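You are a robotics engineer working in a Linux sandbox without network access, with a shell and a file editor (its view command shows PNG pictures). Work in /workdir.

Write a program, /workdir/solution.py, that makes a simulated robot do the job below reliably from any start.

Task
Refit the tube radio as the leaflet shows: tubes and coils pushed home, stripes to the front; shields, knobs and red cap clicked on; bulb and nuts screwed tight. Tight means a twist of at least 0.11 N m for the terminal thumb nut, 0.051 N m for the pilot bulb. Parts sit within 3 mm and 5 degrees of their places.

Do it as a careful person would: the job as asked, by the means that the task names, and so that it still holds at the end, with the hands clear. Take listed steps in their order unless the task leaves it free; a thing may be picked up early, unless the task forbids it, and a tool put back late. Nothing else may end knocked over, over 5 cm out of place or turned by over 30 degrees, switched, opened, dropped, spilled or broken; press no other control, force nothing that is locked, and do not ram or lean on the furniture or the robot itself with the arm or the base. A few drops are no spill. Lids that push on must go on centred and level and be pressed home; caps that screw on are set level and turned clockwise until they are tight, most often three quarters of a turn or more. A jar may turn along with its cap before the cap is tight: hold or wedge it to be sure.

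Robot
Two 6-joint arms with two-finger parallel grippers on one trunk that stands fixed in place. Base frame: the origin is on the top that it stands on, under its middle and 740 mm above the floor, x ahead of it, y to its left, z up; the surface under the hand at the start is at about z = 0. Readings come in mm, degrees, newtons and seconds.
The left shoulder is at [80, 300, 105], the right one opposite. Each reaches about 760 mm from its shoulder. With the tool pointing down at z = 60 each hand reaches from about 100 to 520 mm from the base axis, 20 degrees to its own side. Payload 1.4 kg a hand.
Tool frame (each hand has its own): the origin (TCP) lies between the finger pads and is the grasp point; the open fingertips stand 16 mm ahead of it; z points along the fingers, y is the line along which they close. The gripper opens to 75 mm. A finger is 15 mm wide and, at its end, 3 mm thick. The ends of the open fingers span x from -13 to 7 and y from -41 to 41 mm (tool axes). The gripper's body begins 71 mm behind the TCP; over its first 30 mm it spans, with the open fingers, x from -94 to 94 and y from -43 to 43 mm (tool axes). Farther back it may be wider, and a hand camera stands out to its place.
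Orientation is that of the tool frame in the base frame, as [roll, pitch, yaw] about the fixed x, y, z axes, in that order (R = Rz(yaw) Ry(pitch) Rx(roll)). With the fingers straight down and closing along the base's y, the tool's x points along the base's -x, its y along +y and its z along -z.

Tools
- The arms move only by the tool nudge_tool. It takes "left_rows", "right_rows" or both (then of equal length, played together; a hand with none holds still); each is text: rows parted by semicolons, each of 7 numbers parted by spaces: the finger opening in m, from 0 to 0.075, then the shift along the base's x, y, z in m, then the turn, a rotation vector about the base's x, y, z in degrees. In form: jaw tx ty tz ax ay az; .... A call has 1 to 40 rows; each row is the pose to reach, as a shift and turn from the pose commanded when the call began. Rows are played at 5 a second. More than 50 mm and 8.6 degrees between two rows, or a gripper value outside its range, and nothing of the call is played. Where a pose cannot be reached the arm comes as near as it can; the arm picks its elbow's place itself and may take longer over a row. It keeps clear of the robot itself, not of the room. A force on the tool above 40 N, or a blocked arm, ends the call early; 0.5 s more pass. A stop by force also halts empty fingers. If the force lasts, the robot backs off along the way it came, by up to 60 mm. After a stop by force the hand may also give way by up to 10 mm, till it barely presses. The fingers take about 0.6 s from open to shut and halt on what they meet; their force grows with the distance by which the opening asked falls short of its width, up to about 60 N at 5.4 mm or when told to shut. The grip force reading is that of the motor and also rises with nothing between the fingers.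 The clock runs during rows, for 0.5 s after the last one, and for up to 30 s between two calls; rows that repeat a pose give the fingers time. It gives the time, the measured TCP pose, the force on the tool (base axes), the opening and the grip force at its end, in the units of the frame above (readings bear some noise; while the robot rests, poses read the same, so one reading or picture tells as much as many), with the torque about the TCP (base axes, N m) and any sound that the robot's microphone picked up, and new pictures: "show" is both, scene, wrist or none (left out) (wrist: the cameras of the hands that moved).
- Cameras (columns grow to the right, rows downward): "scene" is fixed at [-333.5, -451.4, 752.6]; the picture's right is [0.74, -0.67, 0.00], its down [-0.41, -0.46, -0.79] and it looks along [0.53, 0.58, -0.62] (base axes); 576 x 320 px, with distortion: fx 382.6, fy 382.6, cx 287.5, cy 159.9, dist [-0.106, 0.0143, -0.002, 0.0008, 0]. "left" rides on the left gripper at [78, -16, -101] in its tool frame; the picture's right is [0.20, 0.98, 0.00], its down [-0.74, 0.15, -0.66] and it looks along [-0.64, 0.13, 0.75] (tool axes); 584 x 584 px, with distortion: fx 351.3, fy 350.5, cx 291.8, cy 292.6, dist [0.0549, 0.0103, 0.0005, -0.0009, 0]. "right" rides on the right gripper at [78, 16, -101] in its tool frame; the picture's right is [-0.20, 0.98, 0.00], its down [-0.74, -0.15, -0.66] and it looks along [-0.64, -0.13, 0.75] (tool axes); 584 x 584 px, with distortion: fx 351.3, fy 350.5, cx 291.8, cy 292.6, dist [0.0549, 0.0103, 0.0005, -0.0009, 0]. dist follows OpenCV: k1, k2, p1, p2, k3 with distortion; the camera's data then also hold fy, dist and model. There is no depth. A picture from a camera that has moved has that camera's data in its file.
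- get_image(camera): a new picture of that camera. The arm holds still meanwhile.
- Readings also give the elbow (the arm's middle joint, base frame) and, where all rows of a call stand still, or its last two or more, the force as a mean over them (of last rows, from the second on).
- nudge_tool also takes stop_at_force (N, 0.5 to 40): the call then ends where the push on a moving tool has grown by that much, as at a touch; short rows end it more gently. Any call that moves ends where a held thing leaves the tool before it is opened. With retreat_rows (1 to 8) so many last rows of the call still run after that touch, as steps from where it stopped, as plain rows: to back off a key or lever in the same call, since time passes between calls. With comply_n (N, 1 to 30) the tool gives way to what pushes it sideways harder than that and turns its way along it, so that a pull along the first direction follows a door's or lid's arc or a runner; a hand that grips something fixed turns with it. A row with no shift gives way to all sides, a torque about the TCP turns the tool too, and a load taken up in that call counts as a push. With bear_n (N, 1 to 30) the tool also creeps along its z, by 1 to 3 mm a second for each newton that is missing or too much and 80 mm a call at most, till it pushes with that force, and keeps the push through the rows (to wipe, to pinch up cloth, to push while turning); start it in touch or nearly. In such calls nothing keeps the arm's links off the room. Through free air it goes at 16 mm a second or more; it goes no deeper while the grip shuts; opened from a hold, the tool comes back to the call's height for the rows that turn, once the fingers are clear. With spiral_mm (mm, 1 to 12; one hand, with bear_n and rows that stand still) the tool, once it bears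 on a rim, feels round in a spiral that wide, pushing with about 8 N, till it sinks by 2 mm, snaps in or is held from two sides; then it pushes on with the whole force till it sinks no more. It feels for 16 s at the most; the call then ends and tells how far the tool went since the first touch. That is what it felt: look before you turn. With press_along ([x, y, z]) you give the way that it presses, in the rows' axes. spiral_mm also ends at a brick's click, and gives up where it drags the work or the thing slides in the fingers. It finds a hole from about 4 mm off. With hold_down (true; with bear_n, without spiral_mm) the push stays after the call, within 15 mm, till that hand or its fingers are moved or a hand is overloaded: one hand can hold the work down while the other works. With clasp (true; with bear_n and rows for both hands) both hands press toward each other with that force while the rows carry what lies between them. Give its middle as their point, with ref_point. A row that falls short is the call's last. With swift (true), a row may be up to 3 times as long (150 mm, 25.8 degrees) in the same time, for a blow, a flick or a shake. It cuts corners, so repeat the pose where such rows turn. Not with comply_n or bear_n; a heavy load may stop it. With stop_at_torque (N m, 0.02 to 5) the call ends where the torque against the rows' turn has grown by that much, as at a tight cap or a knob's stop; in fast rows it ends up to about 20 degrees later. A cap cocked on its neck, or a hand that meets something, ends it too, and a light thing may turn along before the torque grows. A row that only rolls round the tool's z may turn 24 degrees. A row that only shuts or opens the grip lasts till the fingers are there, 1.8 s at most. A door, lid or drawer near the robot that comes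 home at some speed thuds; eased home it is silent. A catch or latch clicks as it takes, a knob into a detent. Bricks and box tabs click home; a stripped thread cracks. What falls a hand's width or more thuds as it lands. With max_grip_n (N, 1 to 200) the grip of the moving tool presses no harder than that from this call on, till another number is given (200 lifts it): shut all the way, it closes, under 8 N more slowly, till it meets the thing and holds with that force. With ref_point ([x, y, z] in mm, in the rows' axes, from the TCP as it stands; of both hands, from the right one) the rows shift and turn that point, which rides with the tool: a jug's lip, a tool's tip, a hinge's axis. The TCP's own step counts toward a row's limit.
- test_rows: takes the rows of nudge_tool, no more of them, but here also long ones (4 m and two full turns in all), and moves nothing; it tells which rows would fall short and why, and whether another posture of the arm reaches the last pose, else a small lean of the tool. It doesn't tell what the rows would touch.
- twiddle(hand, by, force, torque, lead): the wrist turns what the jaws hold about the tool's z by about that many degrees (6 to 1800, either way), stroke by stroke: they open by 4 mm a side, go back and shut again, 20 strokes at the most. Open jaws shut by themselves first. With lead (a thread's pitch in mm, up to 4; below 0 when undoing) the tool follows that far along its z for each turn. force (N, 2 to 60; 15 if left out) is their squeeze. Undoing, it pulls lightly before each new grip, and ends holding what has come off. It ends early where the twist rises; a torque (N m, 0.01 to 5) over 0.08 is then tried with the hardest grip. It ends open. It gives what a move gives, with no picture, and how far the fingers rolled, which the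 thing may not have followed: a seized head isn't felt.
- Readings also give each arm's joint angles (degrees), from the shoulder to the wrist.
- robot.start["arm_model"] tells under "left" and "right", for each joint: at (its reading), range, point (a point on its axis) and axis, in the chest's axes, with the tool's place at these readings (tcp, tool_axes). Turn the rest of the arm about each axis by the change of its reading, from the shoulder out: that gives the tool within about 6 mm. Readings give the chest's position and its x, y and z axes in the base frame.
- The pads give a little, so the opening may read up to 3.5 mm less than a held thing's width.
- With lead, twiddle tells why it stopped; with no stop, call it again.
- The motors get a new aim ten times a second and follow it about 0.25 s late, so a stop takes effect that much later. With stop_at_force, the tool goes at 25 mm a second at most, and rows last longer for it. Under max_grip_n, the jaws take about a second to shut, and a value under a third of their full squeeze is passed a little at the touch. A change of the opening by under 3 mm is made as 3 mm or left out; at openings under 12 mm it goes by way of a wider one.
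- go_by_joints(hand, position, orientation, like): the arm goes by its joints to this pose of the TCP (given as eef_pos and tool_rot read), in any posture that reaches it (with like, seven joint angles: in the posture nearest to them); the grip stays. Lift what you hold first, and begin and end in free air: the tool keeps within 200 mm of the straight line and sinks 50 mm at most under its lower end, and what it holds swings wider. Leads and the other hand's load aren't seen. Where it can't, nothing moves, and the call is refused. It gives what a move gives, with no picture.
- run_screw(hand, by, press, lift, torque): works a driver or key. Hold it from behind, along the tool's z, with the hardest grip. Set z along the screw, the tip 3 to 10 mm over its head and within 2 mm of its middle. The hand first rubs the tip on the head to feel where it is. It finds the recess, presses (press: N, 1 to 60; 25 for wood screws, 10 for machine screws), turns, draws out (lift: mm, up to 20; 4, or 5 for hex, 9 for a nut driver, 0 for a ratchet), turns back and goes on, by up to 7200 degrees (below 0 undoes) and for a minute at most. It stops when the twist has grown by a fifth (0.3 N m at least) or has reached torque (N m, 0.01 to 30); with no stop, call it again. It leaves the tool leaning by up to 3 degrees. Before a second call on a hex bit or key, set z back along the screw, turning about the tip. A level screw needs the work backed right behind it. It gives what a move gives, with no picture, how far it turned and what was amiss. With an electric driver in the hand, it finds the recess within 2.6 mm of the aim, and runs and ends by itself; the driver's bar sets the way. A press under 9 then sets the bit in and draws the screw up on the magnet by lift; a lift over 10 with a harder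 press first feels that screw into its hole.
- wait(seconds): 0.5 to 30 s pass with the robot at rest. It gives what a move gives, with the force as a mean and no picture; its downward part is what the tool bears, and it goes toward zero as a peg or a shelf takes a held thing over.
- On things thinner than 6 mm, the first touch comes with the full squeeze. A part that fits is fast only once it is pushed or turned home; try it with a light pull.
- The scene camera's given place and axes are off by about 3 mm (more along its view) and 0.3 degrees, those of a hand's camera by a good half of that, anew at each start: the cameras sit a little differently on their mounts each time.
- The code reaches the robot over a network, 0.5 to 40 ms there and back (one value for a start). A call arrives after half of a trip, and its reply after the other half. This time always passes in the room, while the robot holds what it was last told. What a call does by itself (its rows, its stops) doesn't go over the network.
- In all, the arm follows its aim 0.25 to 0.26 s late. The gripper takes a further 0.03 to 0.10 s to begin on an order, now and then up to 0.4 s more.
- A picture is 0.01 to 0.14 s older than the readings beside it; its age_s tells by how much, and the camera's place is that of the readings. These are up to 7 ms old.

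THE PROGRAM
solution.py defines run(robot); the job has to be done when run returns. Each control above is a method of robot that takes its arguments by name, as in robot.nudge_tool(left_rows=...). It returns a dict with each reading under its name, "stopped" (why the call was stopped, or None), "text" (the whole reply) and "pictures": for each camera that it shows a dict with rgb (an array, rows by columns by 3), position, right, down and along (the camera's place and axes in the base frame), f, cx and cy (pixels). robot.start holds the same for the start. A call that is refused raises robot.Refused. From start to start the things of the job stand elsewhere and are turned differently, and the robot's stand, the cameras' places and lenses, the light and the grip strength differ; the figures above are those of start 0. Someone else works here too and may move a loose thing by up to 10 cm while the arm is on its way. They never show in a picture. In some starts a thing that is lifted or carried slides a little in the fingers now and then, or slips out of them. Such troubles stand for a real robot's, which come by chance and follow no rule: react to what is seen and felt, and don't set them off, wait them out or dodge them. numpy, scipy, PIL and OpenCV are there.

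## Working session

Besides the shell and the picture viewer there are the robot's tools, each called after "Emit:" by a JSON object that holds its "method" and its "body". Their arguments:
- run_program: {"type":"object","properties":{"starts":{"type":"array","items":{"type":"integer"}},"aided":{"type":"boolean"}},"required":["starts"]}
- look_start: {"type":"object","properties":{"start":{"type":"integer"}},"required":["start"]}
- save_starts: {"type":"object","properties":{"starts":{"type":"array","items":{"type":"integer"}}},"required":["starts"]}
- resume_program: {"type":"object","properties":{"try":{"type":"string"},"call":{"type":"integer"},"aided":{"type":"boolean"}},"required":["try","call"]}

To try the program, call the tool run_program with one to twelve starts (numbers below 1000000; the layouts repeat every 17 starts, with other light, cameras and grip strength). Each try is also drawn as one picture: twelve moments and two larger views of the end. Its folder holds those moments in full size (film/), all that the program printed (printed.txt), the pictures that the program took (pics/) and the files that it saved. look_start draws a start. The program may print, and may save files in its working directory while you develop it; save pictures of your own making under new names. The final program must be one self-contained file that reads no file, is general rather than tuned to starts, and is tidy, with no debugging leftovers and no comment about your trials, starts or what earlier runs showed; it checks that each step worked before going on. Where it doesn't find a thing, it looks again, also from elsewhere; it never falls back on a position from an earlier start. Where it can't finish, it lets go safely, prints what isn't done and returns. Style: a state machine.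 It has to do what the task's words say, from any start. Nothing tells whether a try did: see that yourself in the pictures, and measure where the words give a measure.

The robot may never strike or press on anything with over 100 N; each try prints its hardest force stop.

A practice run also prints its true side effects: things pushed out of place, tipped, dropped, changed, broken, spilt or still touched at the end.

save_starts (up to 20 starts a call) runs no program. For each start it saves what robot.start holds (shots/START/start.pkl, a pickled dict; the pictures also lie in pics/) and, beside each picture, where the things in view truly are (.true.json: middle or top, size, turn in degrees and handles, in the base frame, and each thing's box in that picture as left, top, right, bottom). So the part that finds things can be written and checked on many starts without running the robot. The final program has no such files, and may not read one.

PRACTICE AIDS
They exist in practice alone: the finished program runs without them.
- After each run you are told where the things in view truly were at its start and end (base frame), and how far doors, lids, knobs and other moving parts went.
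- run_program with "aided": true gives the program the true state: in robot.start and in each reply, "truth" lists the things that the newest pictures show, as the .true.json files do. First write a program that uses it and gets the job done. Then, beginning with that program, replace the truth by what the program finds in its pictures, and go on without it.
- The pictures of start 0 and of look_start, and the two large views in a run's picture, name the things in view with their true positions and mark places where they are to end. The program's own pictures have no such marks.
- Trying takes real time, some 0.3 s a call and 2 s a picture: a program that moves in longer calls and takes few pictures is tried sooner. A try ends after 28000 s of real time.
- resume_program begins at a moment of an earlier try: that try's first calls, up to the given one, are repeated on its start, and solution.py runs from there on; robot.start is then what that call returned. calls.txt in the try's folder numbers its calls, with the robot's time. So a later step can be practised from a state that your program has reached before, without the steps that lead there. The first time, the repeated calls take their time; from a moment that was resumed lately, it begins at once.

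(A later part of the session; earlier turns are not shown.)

```bash
cd /workdir; cat src/90_job*; cat dev/hook3.py; cat dev/lim7.py
```

```text
# ------------------------------------------------------------------------- the state machine

State = Enum('State', 'SURVEY CHOOSE SEARCH INSPECT PLAN RAKE PICK SET_DOWN INSERT FASTEN CHECK RECOVER FINISH DONE')


class Job:
    """Each state is a method that gives the next state; a Trouble leads to RECOVER."""
    MOST_TROUBLES, MOST_MOVES = 10, 24  # for one step

    def __init__(self, robot):
        self.bench = Bench(robot)
        self.failures = Trouble, robot.Refused, ValueError, IndexError  # the last two: a fit without data
        self.done, self.troubles, self.moves = [], Counter(), Counter()
        self.shunned, self.lost_at = [], []
        self.step = self.part = self.grip = None

    @property
    def kind(self):
        return self.step[0]

    @property
    def home(self):
        return self.bench.chassis @ pose((*self.step[1], self.kind.seat))

    @property
    def doubtful(self):
        return self.part.sureness < 0.42 and self.troubles[self.step] > 1 and not self.part.step

    def run(self):
        state = State.SURVEY
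        while state is not State.DONE:
            try:
                state = getattr(self, state.name.lower())()
            except self.failures as trouble:
                print(f'{state.name}: {trouble}.')
                self.troubles[self.step] += 1
                state = State.RECOVER if self.troubles[self.step] <= self.MOST_TROUBLES else State.FINISH

    def survey(self):
        bench = self.bench
        if bench.chassis is None:
            bench.find_radio()
        for arm in bench.arms:
            bench.calibrate(arm)
        bench.measure_table(25)
        bench.fixtures[-1] = find_leaflet(bench.views, bench.chassis) or bench.fixtures[-1]
        bench.explore()
        bench.seek(list(bench.missing()), [bench.chassis[:3, 3]], 16)
        return State.CHOOSE

    def choose(self):
        """The next step of the leaflet; where the order is free, awkward parts come last."""
        def candidates(step):
            wanted = sum(other[0] is step[0] for other in STEPS if other not in self.done)
            return [part for part in self.bench.parts if part.step is step] or self.bench.loose(step[0])[:wanted]

        groups = [[step for step in group if step not in self.done] for group in LEAFLET]
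        if not any(groups):
            return State.FINISH
        self.step = min(next(filter(None, groups)),
                        key=lambda step: (self.troubles[step] // 2, any(part.lying for part in candidates(step))))
        parts = candidates(self.step)
        if not parts:
            return State.SEARCH
        self.part = parts[self.troubles[self.step] // 2 % len(parts)]
        return State.PLAN if self.part.step else State.INSPECT

    def lose(self, place):
        """Strike the part off the list and look round its last place."""
        print(f'The {self.kind.name} is not where it was.')
        self.bench.parts = [part for part in self.bench.parts if part is not self.part]
        self.lost_at.append(place * (1, 1, 0))
        if self.part.handled:
            self.bench.strays.add(self.kind)
        self.bench.views = []
        for side in (-1, 1):
            self.bench.look_at(self.lost_at[-1] + 20 * UP, np.array([0, 0.3 * side, 1]), (280, 330))
        self.bench.take_stock(place, 170)
        return State.SEARCH

    def dismiss(self):
        """Take the part for a trick of the eye from now on."""
        self.bench.phantoms.append(self.part)
        return self.lose(self.part.middle)

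    def search(self):
        bench, places = self.bench, self.lost_at or [self.bench.chassis[:3, 3]]
        if not bench.seek([self.kind], places, 12):
            bench.views, bench.phantoms = [], []
            bench.explore()
            if not bench.seek([self.kind], places, 20):
                self.troubles[self.step] += 4
                raise Trouble(f'the {self.kind.name} is not to be found')
        return State.CHOOSE

    def inspect(self):
        """A part that close looks deny twice is passed over; if no other turns up, it is tried."""
        self.moves[self.step] += 1
        if self.moves[self.step] > self.MOST_MOVES:
            return State.FINISH
        losses = sum(length((place - self.part.middle)[:2]) < 15 for place in self.lost_at)
        part = self.bench.inspect(self.part, trusted=losses == 2)
        if part is None:
            return self.dismiss() if losses else self.lose(self.part.middle)
        expected, self.part = self.part, part
        if length(part.middle - expected.middle) > 15 or abs(part.frame[:3, 2] @ expected.frame[:3, 2]) < 0.85:
            return State.INSPECT
        if self.kind.stripe:
            self.bench.seek_stripe(part)
        return State.PLAN

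    def plan(self):
        self.moves[self.step] += 1
        if self.moves[self.step] > self.MOST_MOVES:
            return State.FINISH
        regrip = REGRIP + max(0, self.moves[self.step] - 6)
        move = Planner(self.bench, self.part, self.home, self.shunned, regrip).next_move()
        if move is None and self.doubtful:
            return self.dismiss()
        if move is None:
            raise Trouble(f'no hand gets at the {self.kind.name}')
        self.grip = Grip(self.bench, self.part, move)
        return State.PICK if move.opening else State.RAKE

    def rake(self):
        print(f'Shoving the {self.kind.name} into the open.')
        self.grip.rake()
        self.grip = None
        return State.INSPECT

    def pick(self):
        grip, part = self.grip, self.part
        if not grip.approach():
            return State.PLAN
        grip.take()
        if not part.step:
            grip.lift()
            return State.INSERT if grip.move.to_socket else State.SET_DOWN
        grip.target = shifted(grip.target, (self.home - grip.target)[2, 3] * UP)
        if part.fastenings and not part.fast and grip.height > 0.6 * self.kind.gap:
            grip.insert(self.home)
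        return State.FASTEN

    def set_down(self):
        self.grip.carry(self.grip.move.goal)
        self.grip.set_down()
        self.grip.release()
        self.grip = None
        return State.INSPECT

    def insert(self):
        grip, move = self.grip, self.grip.move
        grip.carry(move.goal, self.kind.rise)
        grip.insert(move.goal)
        self.part.step = self.step
        if self.kind.pins or grip.clicked or fastening_costs(grip.arm, self.kind, move.goal, move.hold) <= REGRIP:
            return State.FASTEN
        grip.ease()
        grip.release()
        return State.CHECK

    def fasten(self):
        if self.kind.twist:
            self.grip.ease()
        self.part.fast |= self.grip.screw() if self.kind.twist else self.grip.press()
        self.part.fastenings += 1
        self.grip.release()
        return State.CHECK

    def check(self):
        """A part is done when it is fast and the pictures do not show it standing out, or when,
        after the hardest push, they show it all the way down."""
        bench, part, heights = self.bench, self.part, []
        bench.views, self.grip = [self.grip.arm.look()], None
        for side in (0, -1, 1):
            view = bench.look_at(part.middle, np.array([-1, side, 1.2]), part=part) if side else bench.views[0]
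            heights += [height for height in [view and bench.gauge(part, self.home, view)] if height is not None]
            if heights and (part.fast and min(heights) < 2.5 or not part.fastenings):
                break
        pushes = 0 if self.kind.twist else min(part.fastenings, 3)
        pressed_home = pushes and heights and np.median(heights) < 0.4 + 0.6 * pushes
        if pressed_home or part.fast and (len(heights) < 2 or min(heights) < 2.5):
            part.frame = self.home
            self.done.append(self.step)
            self.shunned, self.lost_at, bench.phantoms = [], [], []
            return State.CHOOSE
        if not heights:
            return self.lose(part.middle)
        part.frame = shifted(self.home, np.median(heights) * UP)
        return State.PLAN

    def let_go(self):
        """Put a carried part back, open the hand and take it clear."""
        grip = self.grip
        if grip.holding and len(grip.arm.load) and not self.part.step:
            grip.rise(self.kind.rise * grip.move.to_socket)
            grip.carry(grip.origin)
            grip.set_down()
        grip.release()

    def recover(self):
        grip = self.grip
        if grip is None:
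            return State.CHOOSE if self.step else State.SURVEY
        grip.setbacks += 1
        dropped, place = len(grip.arm.load) and (grip.setbacks > 2 or not grip.holding), grip.frame[:3, 3]
        if not dropped:
            self.shunned.append(grip.over(0))
        if grip.clicked and grip.move.to_socket and not (dropped or self.kind.twist):
            self.part.step, self.part.fast = self.step, True
        if grip.setbacks > 2:
            grip.abandon()
        self.let_go()
        if self.part.step:
            return State.CHECK
        self.grip = None
        if grip.missed and self.doubtful:
            return self.dismiss()
        return self.lose(place) if dropped else State.CHOOSE

    def finish(self):
        if self.grip:
            with suppress(*self.failures):
                self.let_go()
            with suppress(*self.failures):
                self.grip.abandon()
        for arm in self.bench.arms:
            with suppress(*self.failures):
                self.bench.park(arm)
        left = [step[0].name for step in STEPS if step not in self.done]
        print('Not done: ' + ', '.join(left) + '.' if left else 'The radio is refitted.')
        return State.DONE


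def run(robot):
    Job(robot).run()
WW = [np.eye(4)]; JOB = [None]; T0 = time.time()
def f1(x): return re.sub(r' +', ' ', np.array2string(np.asarray(x, float), precision=1, suppress_small=True, separator=' ')).replace('[ ', '[').replace(' ]', ']')
def after(cls, name):
    def deco(g):
        f = getattr(cls, name)
        def w(s, *a, **k):
            pre = (s.hold.copy(), s.target.copy(), s.anchor.copy()) if hasattr(s, 'hold') else None; r = f(s, *a, **k); g(s, r, pre, *a, **k); return r
        setattr(cls, name, w)
    return deco
def clock(): return round(max(a.reply['clock'] for a in JOB[0].bench.arms))
LASTV = [None]
@after(Arm, 'look')
def _(a, v, pre): LASTV[0] = v
def truth_of(kind, frame):
    t = [t for t in LASTV[0].truth if K.get(t['name']) is kind]
    if not t: return ''
    m = placed(frame, kind.middle); t = min(t, key=lambda t: length(placed(WW[0], t['centre'])-m))
    return f"T{f1(placed(WW[0], t['centre'])-m)} y{t['yaw']:.0f}/{wrapped(heading(frame[:3,0])-90):.0f} t{t['tilt']}/{angle_between(frame[:3,2],UP):.0f}"
HELD = open('held.pkl', 'wb')
def keep(k, F): pickle.dump((LASTV[0].number, k.name, F), HELD); HELD.flush()
@after(Grip, 'measure')
def _(g, m, pre, v):
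    pr('  meas', v.number, f1(twist_between(inverse(pre[0]), inverse(g.hold))), f'{m.share:.2f}/{m.found:.0f}', truth_of(g.kind, g.frame), 'SLIP'*bool(length((inverse(pre[2])-inverse(g.anchor))[:3, 3]) > .01)); keep(g.kind, g.frame)
@after(Grip, 'refit')
def _(g, s, pre, *a): pr('  refit', LASTV[0].number, f1(twist_between(pre[1], g.target)), f'{s:.2f}', g.part.stripe_seen, truth_of(g.kind, g.target)); keep(g.kind, g.target)
@after(Grip, 'line_up')
def _(g, r, pre, *a): pr('  line', f1(r), 'trim', f1(g.arm.trim), clock())
@after(Grip, 'sight')
def _(g, r, pre, home): pr('  plate', f1(twist_between(home, g.target)))
@after(Grip, 'push')
def _(g, r, pre, f): pr('   push', f, f1(twist_between(g.target, g.frame)[:5]), f1(g.arm.force), g.arm.heard)
@after(Grip, 'feel')
def _(g, r, pre, reach, w): pr('  feel', reach, w, f1(twist_between(g.target, g.frame)[:3]))
@after(Grip, 'close')
def _(g, r, pre, *a): pr('  close', f1(twist_between(inverse(pre[0]), inverse(g.hold))), g.arm.width, 'trim', f1(g.arm.trim))
@after(Arm, 'send')
def _(a, r, pre, aims, **k):
    if 'stop_at_torque' in k: g = JOB[0].grip; pr('   stroke', LASTV[0].number, len(aims), f'h {g.height:.1f} w {a.width}', a.torque.tolist(), r[:18], truth_of(g.kind, g.target))
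    elif r: pr('  STOP', a.hand, r[:200], f1(a.joints), f1(a.force))
    if not r and a.aim is not aims[-1]: pr('  SHORT', a.hand, f1(twist_between(a.aim, aims[-1])), f1(a.joints))
    if a.reply.get('heard'): pr('  heard', a.reply['heard'])
@after(Arm, 'refused_leg')
def _(a, r, pre, w):
    if r is not None: pr('  refused', a.hand, f1(w[r]), f1(w[r+1]))
@after(Bench, 'gauge')
def _(b, r, pre, p, home, v): pr('  gauge', v.number, r and round(r, 1), truth_of(p.kind, home)); keep(p.kind, shifted(home, (r or 0)*UP))
@after(Bench, 'look_at')
def _(b, v, pre, t, *a, **k): pr('   look', f1(t), v and (v.number, v.model.hand, f1(v.eye-t)))
@after(Bench, 'inspect')
def _(b, p, pre, old, **k):
    pr('  insp', LASTV[0].number, f'{old.sureness:.2f}', p and (round(float(p.sureness), 2), f1(p.middle-old.middle), truth_of(p.kind, p.frame))); keep(old.kind, (p or old).frame)
@after(Bench, 'seek_stripe')
def _(b, r, pre, p): pr('  stripe', LASTV[0].number, p.stripe_seen, truth_of(p.kind, p.frame))
@after(Bench, 'find_radio')
def _(b, r, pre):
    T = pickle.load(open('/workdir/dev/LAY.pkl', 'rb'))[int(os.getcwd().split('start')[1]) % 17]
    c = [t['centre'] for t in T if t['name'] == 'radio chassis'][0]; WW[0] = b.chassis@inverse(pose((c[0]+2, c[1], 50))); WW.append(T)
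OLD = [[]]
@after(Bench, 'take_stock')
def _(b, r, pre, *a):
    def err(p): return min([length(placed(WW[0], t['centre'])-p.middle) for t in WW[1] if K.get(t['name']) is p.kind])
    def name(p): return ''.join(w[:3] for w in p.kind.name.split())+f'{p.sureness*100:.0f}'+(f'!{f1(p.middle.round())}' if err(p) > 9 else '')+'^'*bool(p.frame[2, 2] < -.7)
    pr('  stock', *['+'+name(p) for p in b.parts if p not in OLD[0]], *['-'+name(p) for p in OLD[0] if p not in b.parts], 'missing', [k.name for k in b.missing()]); OLD[0] = list(b.parts)
class Pk(pickle.Pickler):
    def persistent_id(s, o):
        if isinstance(o, tuple) and len(o) == 2 and isinstance(o[0], Kind): return f'STEPS[{STEPS.index(o)}]'
        if isinstance(o, Kind): return f'K[{o.name!r}]'
        if o is JOB[0].bench.arms[0].robot: return "ROBOT"
        if o is JOB[0].failures: return "(Trouble,)"
        if isinstance(o, View): return 'None'
        if isinstance(o, type) and globals().get(o.__name__) is o: return o.__name__
NS = [0]; LIMIT = [9000, 14]
def wrap_state(name):
    f = getattr(Job, name)
    def w(j):
        JOB[0] = j; TAG[0] = name; t = time.process_time()
        if name in ('choose', 'plan'):
            NS[0] += 1; os.makedirs('st', exist_ok=True)
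            for a in j.bench.arms: a.reply = {k: v for k, v in a.reply.items() if k != 'pictures'}
            with open(f'st/{NS[0]}.pkl', 'wb') as o: Pk(o).dump((j, WW))
        pr(f' {name.upper()}', f's{NS[0]}'*(name in ('choose', 'plan')), max(a.reply['clock'] for a in j.bench.arms), f'real {time.time()-T0:.0f} cpu {t:.0f}')
        if time.time()-T0 > LIMIT[0] or sum(j.troubles.values()) > LIMIT[1]: pr('ABORT'); return State.DONE
        try: r = f(j)
        except Exception as e: pr('TROUBLE', name, j.step and j.kind.name, repr(e)[:200]); raise
        if name == 'plan' and j.grip: h = j.grip.hold; pr('MOVE', j.kind.name, clock(), f'cost {COST[0]:.1f}', j.grip.arm.hand, 'pitch', round(np.degrees(np.arctan2(-h[2, 0], -h[2, 2]))), f1(j.part.middle), '->', f1(j.grip.move.goal[:3, 3]), j.grip.move.to_socket, f'wider {j.grip.move.opening-j.kind.opening:.0f} cpu {time.process_time()-t:.1f}')
        if name == 'check' and r is State.CHOOSE: pr('DONE', len(j.done), j.kind.name, clock(), j.part.fast, truth_of(j.kind, j.home))
        if name == 'survey': b = j.bench; pickle.dump((b.chassis, {a.hand: (a.model.values, a.model.covariance) for a in b.arms}, []), open('cal.pkl', 'wb')); pr('stand', f1((b.stand-WW[0])[:2, 3]), 'clutter', [(f1(c.frame[:2, 3]), f1(c.half[:2])) for c in b.clutter], 'leaflet', f1(b.fixtures[-1].half), 'holders', [f1(h.half[:2]) for h in b.holders])
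        return r
    setattr(Job, name, w)
for s_ in State:
    if s_.name != 'DONE': wrap_state(s_.name.lower())
COST = [0]
@after(Planner, 'next_move')
def _(p, r, pre): COST[0] = r and r.cost
@after(Planner, 'objection')
def _(p, r, pre, e):
    if r: a, t, o = p.hand_at(e); pr('   objection', r, *map(int, e), f1(a.room(a.model.joints(t), [], o)[1]))
@after(Grip, 'touched')
def _(g, r, pre, m): pr('  touched', f1((g.frame-g.arm.tool@inverse(pre[0]))[:3, 3]))
def load_job(path, robot):
    class U(pickle.Unpickler):
        def persistent_load(s, i): return robot if i == 'ROBOT' else eval(i)
    j, w = U(open(path, 'rb')).load(); WW[:] = w; j.bench.views = []; JOB[0] = j
    j.bench.__dict__.setdefault('strays', set()); j.bench.__dict__.setdefault('phantoms', [])
    return j
_c = Job.choose
LIMIT[:] = 9000, 5
Job.choose = lambda s: State.FINISH if len(s.done) >= {186: 3}.get(int(os.getcwd().split('start')[1]), 7) or s.moves[s.step] > 9 else _c(s)
```

```bash
cd /workdir; cat src/70_planning*; cat dev/ed.py; cat dev/g3.py; cat dev/g5.py; cat dev/c4.py
```

```text
# ---------------------------------------------------------------------------------- planning
# A hold is the pose of the tool in a part's frame. Costs are tables over arm, spin about the
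# part's axis and hold; they are infinite where the hand cannot be.

PITCHES = np.r_[-150:-90:20, -90:-60:15, -60:61:6, 75:91:15, 110:171:20]
SIDE_PITCHES = np.r_[-120:-59:12, 60:121:12]
FOOT_PITCHES = np.r_[-150:-129:5, 130:151:5]
RAKES = np.array([rot(2, turn) @ rot(0, slant) @ rot(1, pitch) @ FINGERS_DOWN for turn in range(0, 360, 15)
                  for slant in range(-30, 31, 15) for pitch in range(-50, 51, 25)])
STRETCHED = -28.0  # the elbow's angle from which little reach is left
REGRIP = 7.0  # the cost of setting a part down and taking it anew


@lru_cache(None)
def holds(kind):
    """All holds, and the cost of their grips; the dear ones only serve to free a part."""
    grips = [(*grip, PITCHES, rank / 4) for rank, grip in enumerate(kind.grips)]
    grips += [(height, 4, SIDE_PITCHES, REGRIP) for height in kind.side_grips]
    grips += [(kind.height - 11, 9, FOOT_PITCHES, 0.5)] * bool(kind.squat)
    tools = [pose(height * UP, rot(1, -pitches) @ FINGERS_DOWN) @ pose(-depth * UP)
             for height, depth, pitches, _ in grips]
    costs = [np.full(len(pitches), cost) for *_, pitches, cost in grips]
    return SPINS[:, None] @ np.concatenate(tools), np.concatenate(costs)


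def hovering(tool, top):
    """The tool lifted till its fingers are clear of a part's top."""
    return shifted(tool, np.maximum(top - tool[..., 2, 3] + 30, 32)[..., None] * UP)


def shortfall(value, wanted, scale):
    return (np.maximum(wanted - value, 0) / scale) ** 2


def access_costs(arm, tools, top, opening, blocks, slack=0.0):
    """The cost of coming straight down to each tool pose; slack eases what counts as too tight."""
    spheres = hand_spheres(arm.hand, round(opening))
    height = (tools[..., 2, :3] @ spheres[:, :3].T - spheres[:, 3]).min(-1) + tools[..., 2, 3]
    slant = np.abs(tools[..., 2, 1])
    costs = np.where((height + slack > 0.5) & (slant < 0.45 + slack), shortfall(height, 3, 2) + 25 * slant ** 2, np.inf)
    for stage in (hovering(tools, top), tools):
        open_ = np.isfinite(costs)
        joints = arm.model.joints(stage[open_])
        margin, room = joint_room(joints), np.full((len(joints), 3), -np.inf)
        reached = margin > max(2 - slack, 0)
        room[reached] = arm.room(joints[reached], blocks, opening)
        gap, leeway, _ = room.T
        unease = shortfall(margin, 12, 7) + shortfall(gap, 11, 4) + shortfall(leeway, 20, 7)
        unease += shortfall(joints[:, 2], STRETCHED, 9)
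        costs[open_] += np.where((gap + slack > 1.5) & (leeway + slack > -12), unease, np.inf)
    return costs


def fastening_costs(arm, kind, home, hold):
    """Screws need the tool in line; a push needs a stiff posture, and a stripe must show."""
    if kind.twist:
        return np.where(angle_between(hold[..., :3, 2], -UP) < 5, 0, np.inf)
    lever = length((hold @ (-44, 0, -200, 1))[..., :2])
    costs = (lever / 70) ** 2 + (np.nan_to_num(flex(arm.hand, home @ hold, home[:3, 3])) / 0.2) ** 2
    blind = np.abs(heading(-hold @ (78, 0, -101, 1)))
    return costs + bool(kind.stripe) * shortfall(-blind, -25, 14)


@dataclass
class Move:
    cost: float
    arm: Arm
    hold: np.ndarray
    opening: float  # 0 for a shove
    goal: np.ndarray
    to_socket: bool


class Planner:
    """Finds the next move of a part: to its socket, or to a place where a new grip helps.

    Its frames are the part's present one, the socket and any free places; each has a table.
    """
    # For parts in tight spots: slack, turn of the hand from square, added opening, cost.
    SQUEEZES = ((2, 0, -4, 4), (4, 0, -7, 12), *((1, sign * turn, turn * 0.6, 3 + turn / 8)
                                                 for turn in (14, 28, 42) for sign in (-1, 1)))

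    def __init__(self, bench, part, home, shunned, regrip):
        """shunned: tool poses at which something went wrong."""
        self.bench, self.part, self.kind = bench, part, part.kind
        self.shunned, self.regrip = shunned, regrip
        self.holds, self.grip_costs = holds(self.kind)
        self.blocks = {arm: bench.blocks(arm, part) for arm in bench.arms}
        self.fastening = np.array([fastening_costs(arm, self.kind, home, self.holds) for arm in bench.arms])
        self.frames = [part.frame, home]
        self.tables = [self.costs(part.frame), self.costs(home, self.kind.rise)]
        self.squeezes = np.zeros((*self.fastening.shape, 4))
        if not (self.kind.pins or part.step):
            self.fastening = np.minimum(self.fastening, REGRIP + np.min(self.costs(home) + self.fastening))
        if self.kind.squat:  # held steeply, it shows too little of its face
            self.fastening += shortfall(45, angle_between(self.holds[..., :3, 2], -UP), 8)
        self.fastening[..., self.grip_costs >= REGRIP] = np.inf

    def tools(self, frame, turn=0.0):
        tools = frame @ self.holds
        return pose(tools[..., :3, 3], rot(2, turn) @ tools[..., :3, :3])

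    def costs(self, frame, rise=0.0, squeeze=(0, 0, 0, 0)):
        slack, turn, wider, extra = squeeze
        top, tools = self.kind.extent(frame)[1] + rise, self.tools(frame, turn)
        extra = extra + self.grip_costs
        for tool in self.shunned:
            alike = np.sum(tools[..., :3, :3] * tool[:3, :3], (-1, -2)) > 2.8
            extra = extra + 5 * alike * (length(tools[..., :3, 3] - tool[:3, 3]) < 50)
        opening = min(self.kind.opening + wider, 75)
        if turn:
            fingers = moved_spheres(tools, hand_spheres('left', round(opening)))
            extra = np.where(clearance(fingers, [self.part.block()]) > 2, extra, np.inf)
        return np.array([access_costs(arm, tools, top, opening, blocks, slack) + extra
                         for arm, blocks in self.blocks.items()], np.float32)

    def add_squeezes(self):
        for squeeze in self.SQUEEZES:
            if self.part.lying or not squeeze[1]:
                costs = self.costs(self.part.frame, 0, squeeze)
                self.squeezes[costs < self.tables[0]] = squeeze
                self.tables[0] = np.minimum(self.tables[0], costs)

    def add_stations(self):
        """Free places on the table, each with the ways in which the part may rest there."""
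        spots = np.mgrid[80:520:20, -640:641:20, 25:26].reshape(3, -1).T.astype(float)
        room = np.minimum(gaps_at(spots, self.bench.blocks(None, self.part), 100.0),
                          gaps_at(spots, stand_blocks(self.bench.stand) + self.bench.walls, 200.0) - 30)
        reach = [length((spots - shoulder)[:, :2]) for shoulder in SHOULDER.values()]
        awkward = [np.abs(distance - 330) / 8 for distance in (*reach, np.max(reach, 0))]
        upright, lying, _ = self.kind.rests
        rests = [upright] if self.kind is not BULB else []
        if self.part.frame[2, 2] < -0.7 and self.kind.squat:
            lying = self.kind.resting(102)  # so low, the hand turns it less; it tips the rest of the way
        if self.part.frame[2, 2] < 0.7:
            rests += list(SPINS[::4] @ lying)
        for unease in awkward * 3:
            best = np.argmax(room - unease - 1000 * (room < self.kind.height / 2 + 15))
            if room[best] >= self.kind.height / 2 + 15:
                self.frames += [pose(spots[best] * [1, 1, 0]) @ rest for rest in rests]
                self.tables += [self.costs(frame) + shortfall(room[best], 100, 50)
                                for frame in self.frames[len(self.tables):]]
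                room[length(spots - spots[best]) < 110] = 0

    def turns(self, costs):
        """The costs for each turn of a striped part about its axis; others need only the best."""
        if self.kind.stripe:
            return np.array([np.roll(costs, -turn, 1) for turn in range(len(SPINS))])
        return costs.min(1, keepdims=True)[None]

    def look_ahead(self):
        """For each hold: the least cost to the end, and the frame and turn to go to first."""
        ahead = self.fastening if self.part.step else self.turns(self.tables[1] + self.fastening)[0]
        target, turn = np.full(ahead.shape, int(not self.part.step)), np.zeros(ahead.shape, int)
        for index in list(range(2, len(self.frames))) * 3:
            there = self.turns(self.tables[index])
            through = there + self.regrip + (there + ahead).min((1, 2, 3), keepdims=True)
            least = through.min(0)
            better = least < ahead
            target[better], turn[better], ahead[better] = index, through[:, better].argmin(0), least[better]
        return [np.broadcast_to(table, self.fastening.shape) for table in (ahead, target, turn)]

    def cheapest(self, ahead, target, turn):
        """The least cost to the end, and the table entries at which its first move begins and ends."""
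        total = self.tables[0] + ahead
        arm, spin, hold = best = np.unravel_index(np.argmin(total), total.shape)
        if self.kind.stripe or self.part.step:
            spin = (spin + turn[best]) % len(SPINS)
        else:
            spin = np.argmin(self.tables[target[best]][arm, :, hold])
        return total.min(), (0, *best), (target[best], arm, spin, hold)

    def hand_at(self, entry):
        """The arm, tool pose and opening that a table entry stands for."""
        _, turn, wider, _ = self.squeezes[entry[1:]] * (entry[0] == 0)
        tool = self.tools(self.frames[entry[0]], turn)[entry[2:]]
        return self.bench.arms[entry[1]], tool, min(self.kind.opening + wider, 75)

    def objection(self, entry):
        """The added cost if the robot would not take the hand there, close by, or push from there."""
        (arm, tool, opening), frame = self.hand_at(entry), self.frames[entry[0]]
        hover = hovering(tool, self.kind.extent(frame)[1] + self.kind.rise * (entry[0] == 1))
        push = -25 * UP * bool(entry[0] == 1 or self.part.step) * (not self.kind.twist)
        self.bench.park(self.bench.other(arm))
        aims = [arm.aim_for(near) for near in (hover, tool, *shifted(tool, ring(5, 0, np.arange(0, 360, 90))))]
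        refused = arm.would_refuse([*aims, arm.aim_for(tool, push, frame[:3, 3])], opening)
        return np.inf if refused[:2].any() else refused[2:] @ (3, 3, 3, 3, 6)

    def next_move(self):
        """The first move of the cheapest way to the socket; None if there is no way."""
        if self.cramped() and (move := self.rake()):
            return move
        good = np.min(self.tables[1] + self.fastening) + self.regrip * (1 + (self.kind is BULB))
        resorts = [self.add_squeezes] + [self.add_stations] * (not self.part.step)
        objections, outlook = {}, self.look_ahead()
        while len(objections) < 400:
            cost, first, last = self.cheapest(*outlook)
            if resorts and not cost < good:
                resorts.pop(0)()
                outlook = self.look_ahead()
            elif not np.isfinite(cost):
                break
            elif first in objections and last in objections:
                arm, tool, opening = self.hand_at(first)
                goal = self.frames[last[0]] @ SPINS[last[2] - first[2]]
                return Move(cost, arm, inverse(self.part.frame) @ tool, opening, goal, last[0] < 2)
            else:
                entry = last if first in objections else first
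                objections[entry] = self.objection(entry)
                self.tables[entry[0]][entry[1:]] += objections[entry]
                if entry[0] and objections[entry]:
                    outlook = self.look_ahead()
        return self.part.lying and self.kind.length < 72 and self.end_to_end(outlook[0]) or self.rake()

    def end_to_end(self, ahead):
        """A short part is taken by its ends and laid on a free place."""
        kind, start, moves = self.kind, self.part.frame, []
        top, opening = kind.extent(start)[1], min(kind.length + 9, 75)
        depths = pose(np.outer((min(kind.radius - 18, -3), -10), UP))
        ends = SPINS[:, None] @ pose(kind.middle, rot(0, np.array([-90, 90]))) @ depths[:, None, None]
        ends = ends.reshape(-1, 4, 4)
        goals = self.frames @ max(SPINS, key=lambda spin: (kind.rests[1] @ spin)[2, :3] @ start[2, :3])
        onward = [[np.min(self.turns(table) + ahead) if index > 1 else np.inf]
                  for index, table in enumerate(self.tables)]
        for arm, blocks in self.blocks.items():
            costs = access_costs(arm, goals[:, None] @ ends, top, opening, blocks) + onward
            costs += access_costs(arm, start @ ends, top, opening, blocks, 3)
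            moves += [Move(cost.min(), arm, hold, opening, goals[np.argmin(cost)], False)
                      for hold, cost in zip(ends, costs.T) if np.isfinite(cost.min())]
        return self.first_allowed(moves)

    def cramped(self):
        """Whether the part lies close to something, and the hand has failed there."""
        room = clearance(moved_spheres(self.part.frame, self.kind.spheres()), self.bench.blocks(None, self.part))
        return room < 15 and any(length(tool[:3, 3] - self.part.middle) < 35 for tool in self.shunned)

    def escapes(self):
        """Free shifts over the table that give the part more room or easier reach, with their gains."""
        ways = ring(np.arange(0, 81, 5), 0, np.arange(0, 360, 15)[:, None] + heading(self.part.frame[:3, 2]))
        spheres = moved_spheres(pose(ways) @ self.part.frame, self.kind.spheres())
        room = clearance(spheres, self.bench.blocks(None, self.part) + table_walls(self.bench.table, -20), 40.0)
        reach = np.min([length((self.part.middle + ways - shoulder)[..., :2]) for shoulder in SHOULDER.values()], 0)
        ease = room - np.maximum(np.abs(reach - 340) - 160, 0) / 3 - length(ways) / 6
        gains = (ease - ease[0, 0]) * np.logical_and.accumulate(room > min(room[0, 0], 3) - 0.5, 1)
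        return [(way[np.argmax(gain)], gain.max()) for way, gain in zip(ways, gains) if gain.max() > 2]

    def rake(self):
        """Shut fingers come down as far behind a low part as they can, and shove or roll it free."""
        part, top, moves = self.part, self.kind.extent(self.part.frame)[1], []
        tips = hand_spheres('left', 0)[hand_spheres('left', 0)[:, 2] > -20]
        escapes = self.escapes() if (part.lying or self.kind.squat) and not part.step else []
        for (way, gain), behind in itertools.product(escapes, np.radians([100, 65, 45, 25, 5])):
            side = np.cos(behind) * UP - np.sin(behind) * unit(way)
            tools = pose(part.middle + 70 * side, RAKES) @ pose(-15 * UP)
            for _ in range(5):
                gaps = clearance(moved_spheres(tools, tips), [part.block()], 70.0)
                tools = shifted(tools, np.outer(2 - 3.5 * side[2] - gaps, side))
            unsure = max(side[2], 0) * (8 + 30 * (unit(way) @ part.frame[:3, 2]) ** 2)
            for arm, blocks in self.blocks.items():
                costs = np.full(len(tools), unsure - gain / 2)
                for share in (0, 1, 0.6, 0.3):
                    free = np.isfinite(costs)
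                    costs[free] += access_costs(arm, shifted(tools[free], share * way), top, 0, blocks, 1) / 3
                moves += [Move(costs[i], arm, inverse(part.frame) @ tools[i], 0, shifted(part.frame, way), False)
                          for i in np.argsort(costs)[:2] if np.isfinite(costs[i])]
        return self.first_allowed(moves)

    def first_allowed(self, moves):
        """The cheapest of these moves for which the robot would take the hand to the part."""
        top = self.kind.extent(self.part.frame)[1]
        for move in sorted(moves, key=lambda move: move.cost):
            arm, tool = move.arm, self.part.frame @ move.hold
            self.bench.park(self.bench.other(arm))
            if not arm.would_refuse([arm.aim_for(near) for near in (hovering(tool, top), tool)], move.opening).any():
                return move
        return None
import glob
def _f(f): return glob.glob(f'/workdir/src/{f}*')[0] if str(f).isdigit() else '/workdir/'+f
def sub(f,a,b,c=1):
    f=_f(f);s=open(f).read(); assert a in s,(f,a); open(f,'w').write(s.replace(a,b,c))
def between(f,a,z,b):
    f=_f(f);s=open(f).read(); i=s.index(a); j=s.index(z,i) if z else len(s); open(f,'w').write(s[:i]+b+s[j:])
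from t6 import *
D={**pickle.load(open('S1.pkl','rb')),**pickle.load(open('S2.pkl','rb'))}
D={k:v for k,v in D.items() if all(len(s)>7 for s in v[2].values())};print(len(D))
def solve(h,M,S,back,spread,exp=None):
    m=Calibration(h,M[h][0]);m.SPREAD=spread
    if exp is not None: m.EXPECTED=exp
    S=[(j,back@c,k) for j,c,k in S[h]]
    m.sightings=[(j,c,np.linalg.inv(np.linalg.cholesky(k+m.NOISE))) for j,c,k in S[:4]];m.learn(*S[4])
    m.sightings+=[(j,c,np.linalg.inv(np.linalg.cholesky(k+m.NOISE))) for j,c,k in S[5:-1]];m.learn(*S[-1])
    J,Cs,Wh=(np.array(c) for c in zip(*m.sightings));m.chi=np.sum(turned(Wh,twist_between(m.sensitivity(J)[0],Cs))**2);m.pri=np.sum(((m.values-m.EXPECTED)/spread)**2)
    return m
if __name__=='__main__':
  for name,sp in (('loose',(25,25,8,.6,1.2,3)),('tight',(1,1,8,.6,1.2,3)),('tight2',(1,1,1,.2,.2,1))):
    s=Calibration.SPREAD.copy();s[:6]=sp;R=[solve(h,M,S,inverse(W),s) for C,W,S,M in D.values() for h in SHOULDER]
    print(name,'chi',np.percentile([m.chi for m in R],[10,50,90,100]),'prior',np.percentile([m.pri for m in R],[10,50,90,100]))
    V=np.array([m.values for m in R]);np.set_printoptions(precision=2);print(V.mean(0),'\n',V.std(0),'\n',np.sqrt(np.mean([np.diag(m.covariance) for m in R],0)), '\ncorr l/r',[round(np.corrcoef(V[::2,i],V[1::2,i])[0,1],2) for i in range(11)])
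import g3
from g3 import *
import glob
for f in sorted(glob.glob('/workdir/shots/*/start.pkl'))[:4]:
    s=pickle.load(open(f,'rb'))
    for h in SHOULDER:
        P=pose(s[h+'_eef_pos'],Rotation.from_euler('xyz',s[h+'_tool_rot'],degrees=True).as_matrix());print(backward(h,P),s[h+'_joint angles'],s[h+'_elbow'],chain(h,backward(h,P))[1][2])
class C2(Calibration):
    def tool(s,joints,values=None):
        v=s.values if values is None else values
        q=backward(s.hand,shifted(forward(s.hand,joints),v[:3]))
        return s.foot(np.r_[0,0,0,v[3:]])@forward(s.hand,q+s.bend(q,v))
for cls in (Calibration,C2):
    g3.Calibration=cls
    R=[solve(h,M,S,inverse(W),cls.SPREAD) for C,W,S,M in D.values() for h in SHOULDER]
    print('chi',np.percentile([m.chi for m in R],[10,50,90,100]),'prior',np.percentile([m.pri for m in R],[10,50,90,100]))
    V=np.array([m.values for m in R]);np.set_printoptions(precision=2);print(V.mean(0),'\n',V.std(0))
    i=2*list(D).index('047_start186')+1;print(V[i],R[i].chi)
from off import *
S=[];_s=sol.sightings
def s_(*a):
    for p in _s(*a): S.append(p);yield p
sol.sightings=s_
for run in runs(*sys.argv[1:]):
    S.clear();N=first_n(run);C,T,W=world(run);b=bench_of(run,lambda i,d:i<=N);t=time.time();b.explore()
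    ph={}
    for p in S:
        if p.sureness>.24 and not any(p.overlaps(o) for o in b.parts):
            k=(p.kind.name,tuple((p.middle[:2]/40).round()))
            if k not in ph or ph[k].sureness<p.sureness: ph[k]=p
    on=[p for p in ph.values() if np.all(np.clip(p.middle[:2],*b.table)==p.middle[:2])]
    print(run[:3],run[9:],[c.half[:2].round().astype(int).tolist() for c in b.clutter],[k.name for k in b.missing()],names(b,T,W),'| off',len(ph)-len(on),'on',*[f'{p.kind.name}{p.sureness*100:.0f}{(p.middle-W[:3,3]).round().astype(int).tolist()}'.replace(' ','') for p in on],flush=True)
```

```bash
cd /workdir; cat src/40_vision*; grep -n "def match_part" -A22 src/44_finding.py; grep -n "def on_table" -A8 src/*.py; grep -n "def find_mast" -A22 src/*.py; grep -n "^BULB" -A8 src/30*
```

```text
# ---------------------------------------------------------------------------------- pictures

def camera_pose(data):
    axes = np.array([data['right'], data['down'], data['along']], float).T
    return pose(data['position'], Rotation.from_matrix(axes).as_matrix())


def white_balance(pictures):
    """Gains that give the table its usual green in one camera's pictures."""
    pixels = np.concatenate([rgb[::4, ::4].reshape(-1, 3) for rgb in pictures]).astype(float)
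    red, green, blue = pixels.T
    table = (green ** 2 > 1.3 * red * blue) & (green > np.maximum(red, blue)) & (green > 50)
    return TABLE_GREEN / np.median(pixels[table], 0) if table.sum() > 200 else np.ones(3)


class View:
    """A picture of a hand camera, with the colour classes of all that the hand leaves free."""

    def __init__(self, data, model, joints, width, gains):
        self.model, self.joints, self.width = model, joints, width
        self.focus, self.centre = np.array([data['f'], data['fy']]), np.array([data['cx'], data['cy']])
        self.distortion, self.rgb = data['dist'], data['rgb']
        self.place()
        self.classify(gains)

    def place(self):
        self.camera = self.model.tool(self.joints) @ self.model.mount()
        self.eye = self.camera[:3, 3]

    def classify(self, gains):
        smooth = cv2.GaussianBlur(self.rgb.astype(np.float32), (0, 0), 0.7) * np.float32(gains)
        white = np.float32(255 * min(gains))  # keeps glare free of a tint
        hsv = cv2.cvtColor(np.minimum(smooth, white), cv2.COLOR_RGB2HSV)
        hsv[..., 0] = (hsv[..., 0] + 60) % 360 - 60
        self.classes = np.full(hsv.shape[:2], bits('any'), np.uint16)
        for name, ranges in COLOURS.items():
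            self.classes[cv2.inRange(hsv, *np.array(ranges, float).T.copy()) > 0] |= bits(name)
        hulls = [list(itertools.product((-95, 10), (-70, 70), (-90, -58)))]
        for side in (-1, 1):
            hulls.append([(x, side * (self.width / 2 + y), depth) for depth in (16, -22, -38, -52, -68)
                          for x in finger_section(depth)[:2] for y in (0, finger_section(depth)[2])])
        for hull in hulls:
            seen = placed(inverse(self.model.mount()), hull)
            corners = cv2.convexHull(np.int32(seen[:, :2] / seen[:, 2:] * self.focus + self.centre))
            cv2.fillConvexPoly(self.classes, corners, 0)
            cv2.polylines(self.classes, [corners], True, 0, 5)

    def project(self, points):
        seen = (points - self.eye) @ self.camera[:3, :3]
        flat = np.clip(seen[..., :2] / np.maximum(seen[..., 2:], 1e-3), -2, 2)
        square = np.sum(flat ** 2, -1, keepdims=True)
        k1, k2, p1, p2 = self.distortion[:4]
        scale = 1 + square * (k1 + k2 * square) + 2 * flat @ [[p2], [p1]]
        return (flat * scale + square * (p2, p1)) * self.focus + self.centre

    def classes_at(self, pixels):
        """Zero where a pixel is outside the picture or shows the hand."""
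        column, row = np.moveaxis(np.rint(pixels).astype(int), -1, 0)
        rows, columns = self.classes.shape
        inside = (row >= 0) & (row < rows) & (column >= 0) & (column < columns)
        return self.classes[row * inside, column * inside] * inside

    def sees(self, points, blocks):
        seen = self.classes_at(self.project(points)) > 0
        seen[seen] = in_sight(points[seen], self.eye, blocks)
        return seen

    def edges(self, frame, contour, reach):
        """Seek the edge across each contour point, up to reach pixels away.

        Gives how each point moves with a twist of the frame and with the contour's growth, how
        far off its edge is, and how sure that edge is.
        """
        points, tangents, outward, inner, outer = contour
        points = placed(frame, points)
        pixels = self.project(points)
        slope = np.stack([self.project(points + step) - pixels for step in np.eye(3) / 100], -1) * 100
        normal = unit(turned(slope @ frame[:3, :3], tangents))[:, ::-1] * (1, -1)
        normal *= np.sign(np.sum(normal * turned(slope @ frame[:3, :3], outward), -1))[:, None]
        offsets = np.arange(-reach - 2.5, reach + 2.6, 0.5)
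        across = np.float32(pixels[:, None] + offsets[:, None] * normal[:, None])
        colours = cv2.remap(self.rgb, across, None, cv2.INTER_CUBIC).astype(float)
        classes = self.classes_at(across)
        step = length(colours[:, 7:-3] + colours[:, 6:-4] - colours[:, 4:-6] - colours[:, 3:-7])
        before, after = classes[:, :-10], classes[:, 10:]
        fits = (before & inner[:, None] > 0) * 0.7 + 0.3
        fits *= ((after & outer[:, None] > 0) & (after & inner[:, None] == 0)) * 0.5 + 0.5
        peaks = (step >= np.roll(step, 1, 1)) & (step >= np.roll(step, -1, 1))
        peaks[:, [0, -1]] = False
        sure = peaks * fits * step / (step + 30) * (before > 0) * (after > 0)
        best = np.argmax(sure * (1 - 0.3 * np.abs(offsets[5:-5]) / reach), 1)
        low, top, high = (step[np.arange(len(best)), (best + i) % step.shape[1]] for i in (-1, 0, 1))
        miss = offsets[best + 5] + 0.25 * (high - low) / np.maximum(2 * top - high - low, 1e-3)
        shift, lever = np.einsum('ni,nij->nj', normal, slope), points - frame[:3, 3]
        change = np.c_[shift, np.radians(np.cross(lever, shift)), np.sum(lever * shift, 1)]
        seen = (classes[:, len(offsets) // 2 - 5] > 0) & (classes[:, len(offsets) // 2 + 5] > 0)
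        return change[seen], miss[seen], sure[np.arange(len(best)), best][seen]


def in_sight(points, eyes, blocks):
    """Whether no block stands between points and eyes."""
    shares = np.linspace(0.14, 0.9, 24 if blocks else 1)[:, None] ** 2
    rays = points[..., None, :] + (eyes - points)[..., None, :] * shares
    return clearance(np.insert(rays, 3, 0, -1), blocks, 0.1) > 0


@dataclass
class Match:
    frame: np.ndarray
    covariance: np.ndarray
    found: float  # contour points that have their edge
    share: float  # ... as a share of those in view


def match_edges(views, contour_of, frame, spread, reaches, noise=1.0, start=np.zeros(6)):
    """Move a frame till its contour lies on the edges of the pictures.

    The columns of spread are the twists by which the frame may be off, one deviation each.
    The contour's size may be a little off too, and blur may swell it.
    """
    spread = np.c_[spread, np.zeros((6, 2))]
    state = np.linalg.lstsq(spread, start, rcond=None)[0]
    for reach in reaches:
        now = twisted(frame, spread @ state)
        contours = [(view, contour_of(now, view)) for view in views]
        edges = [view.edges(now, contour, reach) for view, contour in contours if len(contour[0])]
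        if not edges:
            return Match(frame, spread @ spread.T, 0, 0)
        change, miss, sure = (np.concatenate(column) for column in zip(*edges))
        change = np.c_[change[:, :6] @ spread[:, :-2], 0.012 * change[:, 6], np.full(len(miss), 0.5)]
        step, state[-2:] = np.zeros_like(state), 0
        for scale in np.geomspace(reach, max(0.9, reach / 4), 5):
            weight = sure / (1 + ((miss - change @ step) / scale) ** 2) ** 2 / noise ** 2
            normal = change.T * weight @ change + np.eye(len(state))
            step = np.linalg.solve(normal, change.T @ (weight * miss) - state)
        state = state + step
    found = np.sum(np.minimum(1, 2.5 * sure) * (np.abs(miss - change @ step) < 1.2))
    return Match(twisted(frame, spread @ state), spread @ np.linalg.solve(normal, spread.T),
                 found, found / max(len(miss), 1))


def agreement(view, points, colours):
    """For each point: 1 if it shows one of its colours, -1 if another, 0 if it is not seen."""
    classes = view.classes_at(view.project(points))
    return (classes & colours > 0) * 2.0 - (classes > 0)


def search(score, frame, spread, rounds=4, count=600):
    """The best of many random frames round the given one, closing in round by round."""
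    random = np.random.default_rng(0)
    best = np.zeros(spread.shape[1])
    for scale in 1.3 * 0.55 ** np.arange(rounds):
        states = best + scale * random.normal(size=(count, len(best))) * (np.arange(count) > 0)[:, None]
        twists = states @ spread.T
        frames = pose(frame[:3, 3] + twists[:, :3], from_rotvec(twists[:, 3:]) @ frame[:3, :3])
        scores = score(frames) - 0.002 * np.sum(states ** 2, 1)
        best = states[np.argmax(scores)]
    return twisted(frame, spread @ best)
147:def match_part(kind, frame, views, spread, reaches, blocks=(), start=np.zeros(6)):
148-    """Fit a part by its edges; the turns of the spread and the first twist are about its middle."""
149-    def contour(centred, view):
150-        points, *rest = kind.looks(frame).contour(placed(inverse(centred), view.eye) + kind.middle)
151-        points = points - kind.middle
152-        return only((points, *rest), in_sight(placed(centred, points), view.eye, blocks))
153-    match = match_edges(views, contour, frame @ pose(kind.middle), spread, reaches, start=start)
154-    match.frame = match.frame @ pose(-kind.middle)
155-    return match
156-
157-
158-def find_stripe(kind, frame, views, blocks):
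159-    """The frame turned so that its stripe is where the pictures show or hide it, and whether
160-    it shows."""
161-    colours, top = kind.stripe
162-    radius, angles = kind.corners[1, 0], np.arange(180, 540)
163-    points = placed(frame, ring(radius, np.linspace(3, top - 2, 7)[:, None], angles))
164-    normals = ring(1, 0, angles) @ frame[:3, :3].T
165-    width = int(np.degrees(4 / radius))
166-    contrast, seen = np.zeros((2, 360))
167-    for view in views:
168-        facing = np.median(np.sum(normals * unit(view.eye - points), -1) * view.sees(points, blocks), 0)
169-        green = cv2.remap(view.rgb[..., 1], np.float32(view.project(points)), None, cv2.INTER_LINEAR)
src/44_finding.py:3:def on_table(shift, turn, height=0.0, tilt=0.0):
src/44_finding.py-4-    """The spread of a thing that rests on something level."""
src/44_finding.py-5-    spread = np.diag([shift, shift, height, tilt, tilt, turn])
src/44_finding.py-6-    return spread[:, spread.any(0)]
src/44_finding.py-7-
src/44_finding.py-8-
src/44_finding.py-9-def spotted(frames, points):
src/44_finding.py-10-    """The same points in each of many frames."""
src/44_finding.py-11-    return points @ np.swapaxes(frames[:, :3, :3], 1, 2) + frames[:, None, :3, 3]
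src/44_finding.py:199:def find_mast(views, frame, blocks):
src/44_finding.py-200-    views = best_views(views, placed(frame, (40, 0, 30)), 30, blocks)
src/44_finding.py-201-    return closer_fit(MAST_FOOT, frame, views, blocks, 8) if views else frame
src/44_finding.py-202-
src/44_finding.py-203-
src/44_finding.py-204-def usualness(kind, frames):
src/44_finding.py-205-    """Parts are seldom upside down, and tubes seldom lie. A nut looks much the same either way up."""
src/44_finding.py-206-    return np.where(frames[..., 2, 2] < (0.7 if kind.glass else -0.7), 0.97 if kind is NUT else 0.7, 1)
src/44_finding.py-207-
src/44_finding.py-208-
src/44_finding.py-209-def has_room(kind, frames, blocks):
src/44_finding.py-210-    return clearance(moved_spheres(frames, kind.spheres()[bool(kind.pins):]), blocks) > -12
src/44_finding.py-211-
src/44_finding.py-212-
src/44_finding.py-213-def covered_spots(views, grid, holders, height):
src/44_finding.py-214-    """The grid laid over the table and the holders; NaN where nothing shows this high over them."""
src/44_finding.py-215-    spots, ground = grid.astype(float), np.full(grid.shape[:2], bits('table'))
src/44_finding.py-216-    for holder in holders:
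src/44_finding.py-217-        over = holder.distance(grid + UP) < 0
src/44_finding.py-218-        spots[over, 2], ground[over] = HOLDER_HEIGHT, bits('table wood')
src/44_finding.py-219-    return np.where(colour_share(views, spots + height * UP, ground)[..., None] < 0.55, spots, np.nan)
src/44_finding.py-220-
src/44_finding.py-221-
140:BULB = Kind('pilot bulb', ((0, 0, 'brass'), (2.5, 0, 'brass'), (4.2, 2, 'brass'), (4.2, 10, 'brass'),
141-                           (5.8, 10, 'brass'), (6, 12, 'pale'), (7.5, 15, 'pale'),
142-                           (7.5, 24, 'pale'), (5.5, 28.5, 'pale'), (0, 30)),
143-            ((20, 9), (21, 14)), 2, 12, 12, post=10.5, twist=0.051)
144-CAP = Kind('red cap', ((0, 12, ''), (11, 12, ''), (11, 0, ''), (13.5, 0, 'grey any'), (13.3, 12, 'red'),
145-                       (12.7, 29, 'red'), (10.5, 36, 'red'), (0, 39)),
146-           ((22, 6), (23, 11)), 0, 12, 33, crease=36, side_grips=(8,))
147-# The upright faces of a shield mirror what it rests on.
148-LYING_SHIELD = Kind('lying shield', ((0, 0, 'dark grey'), (19.7, 0, 'grey'), (19.5, 77, 'grey table'),
```

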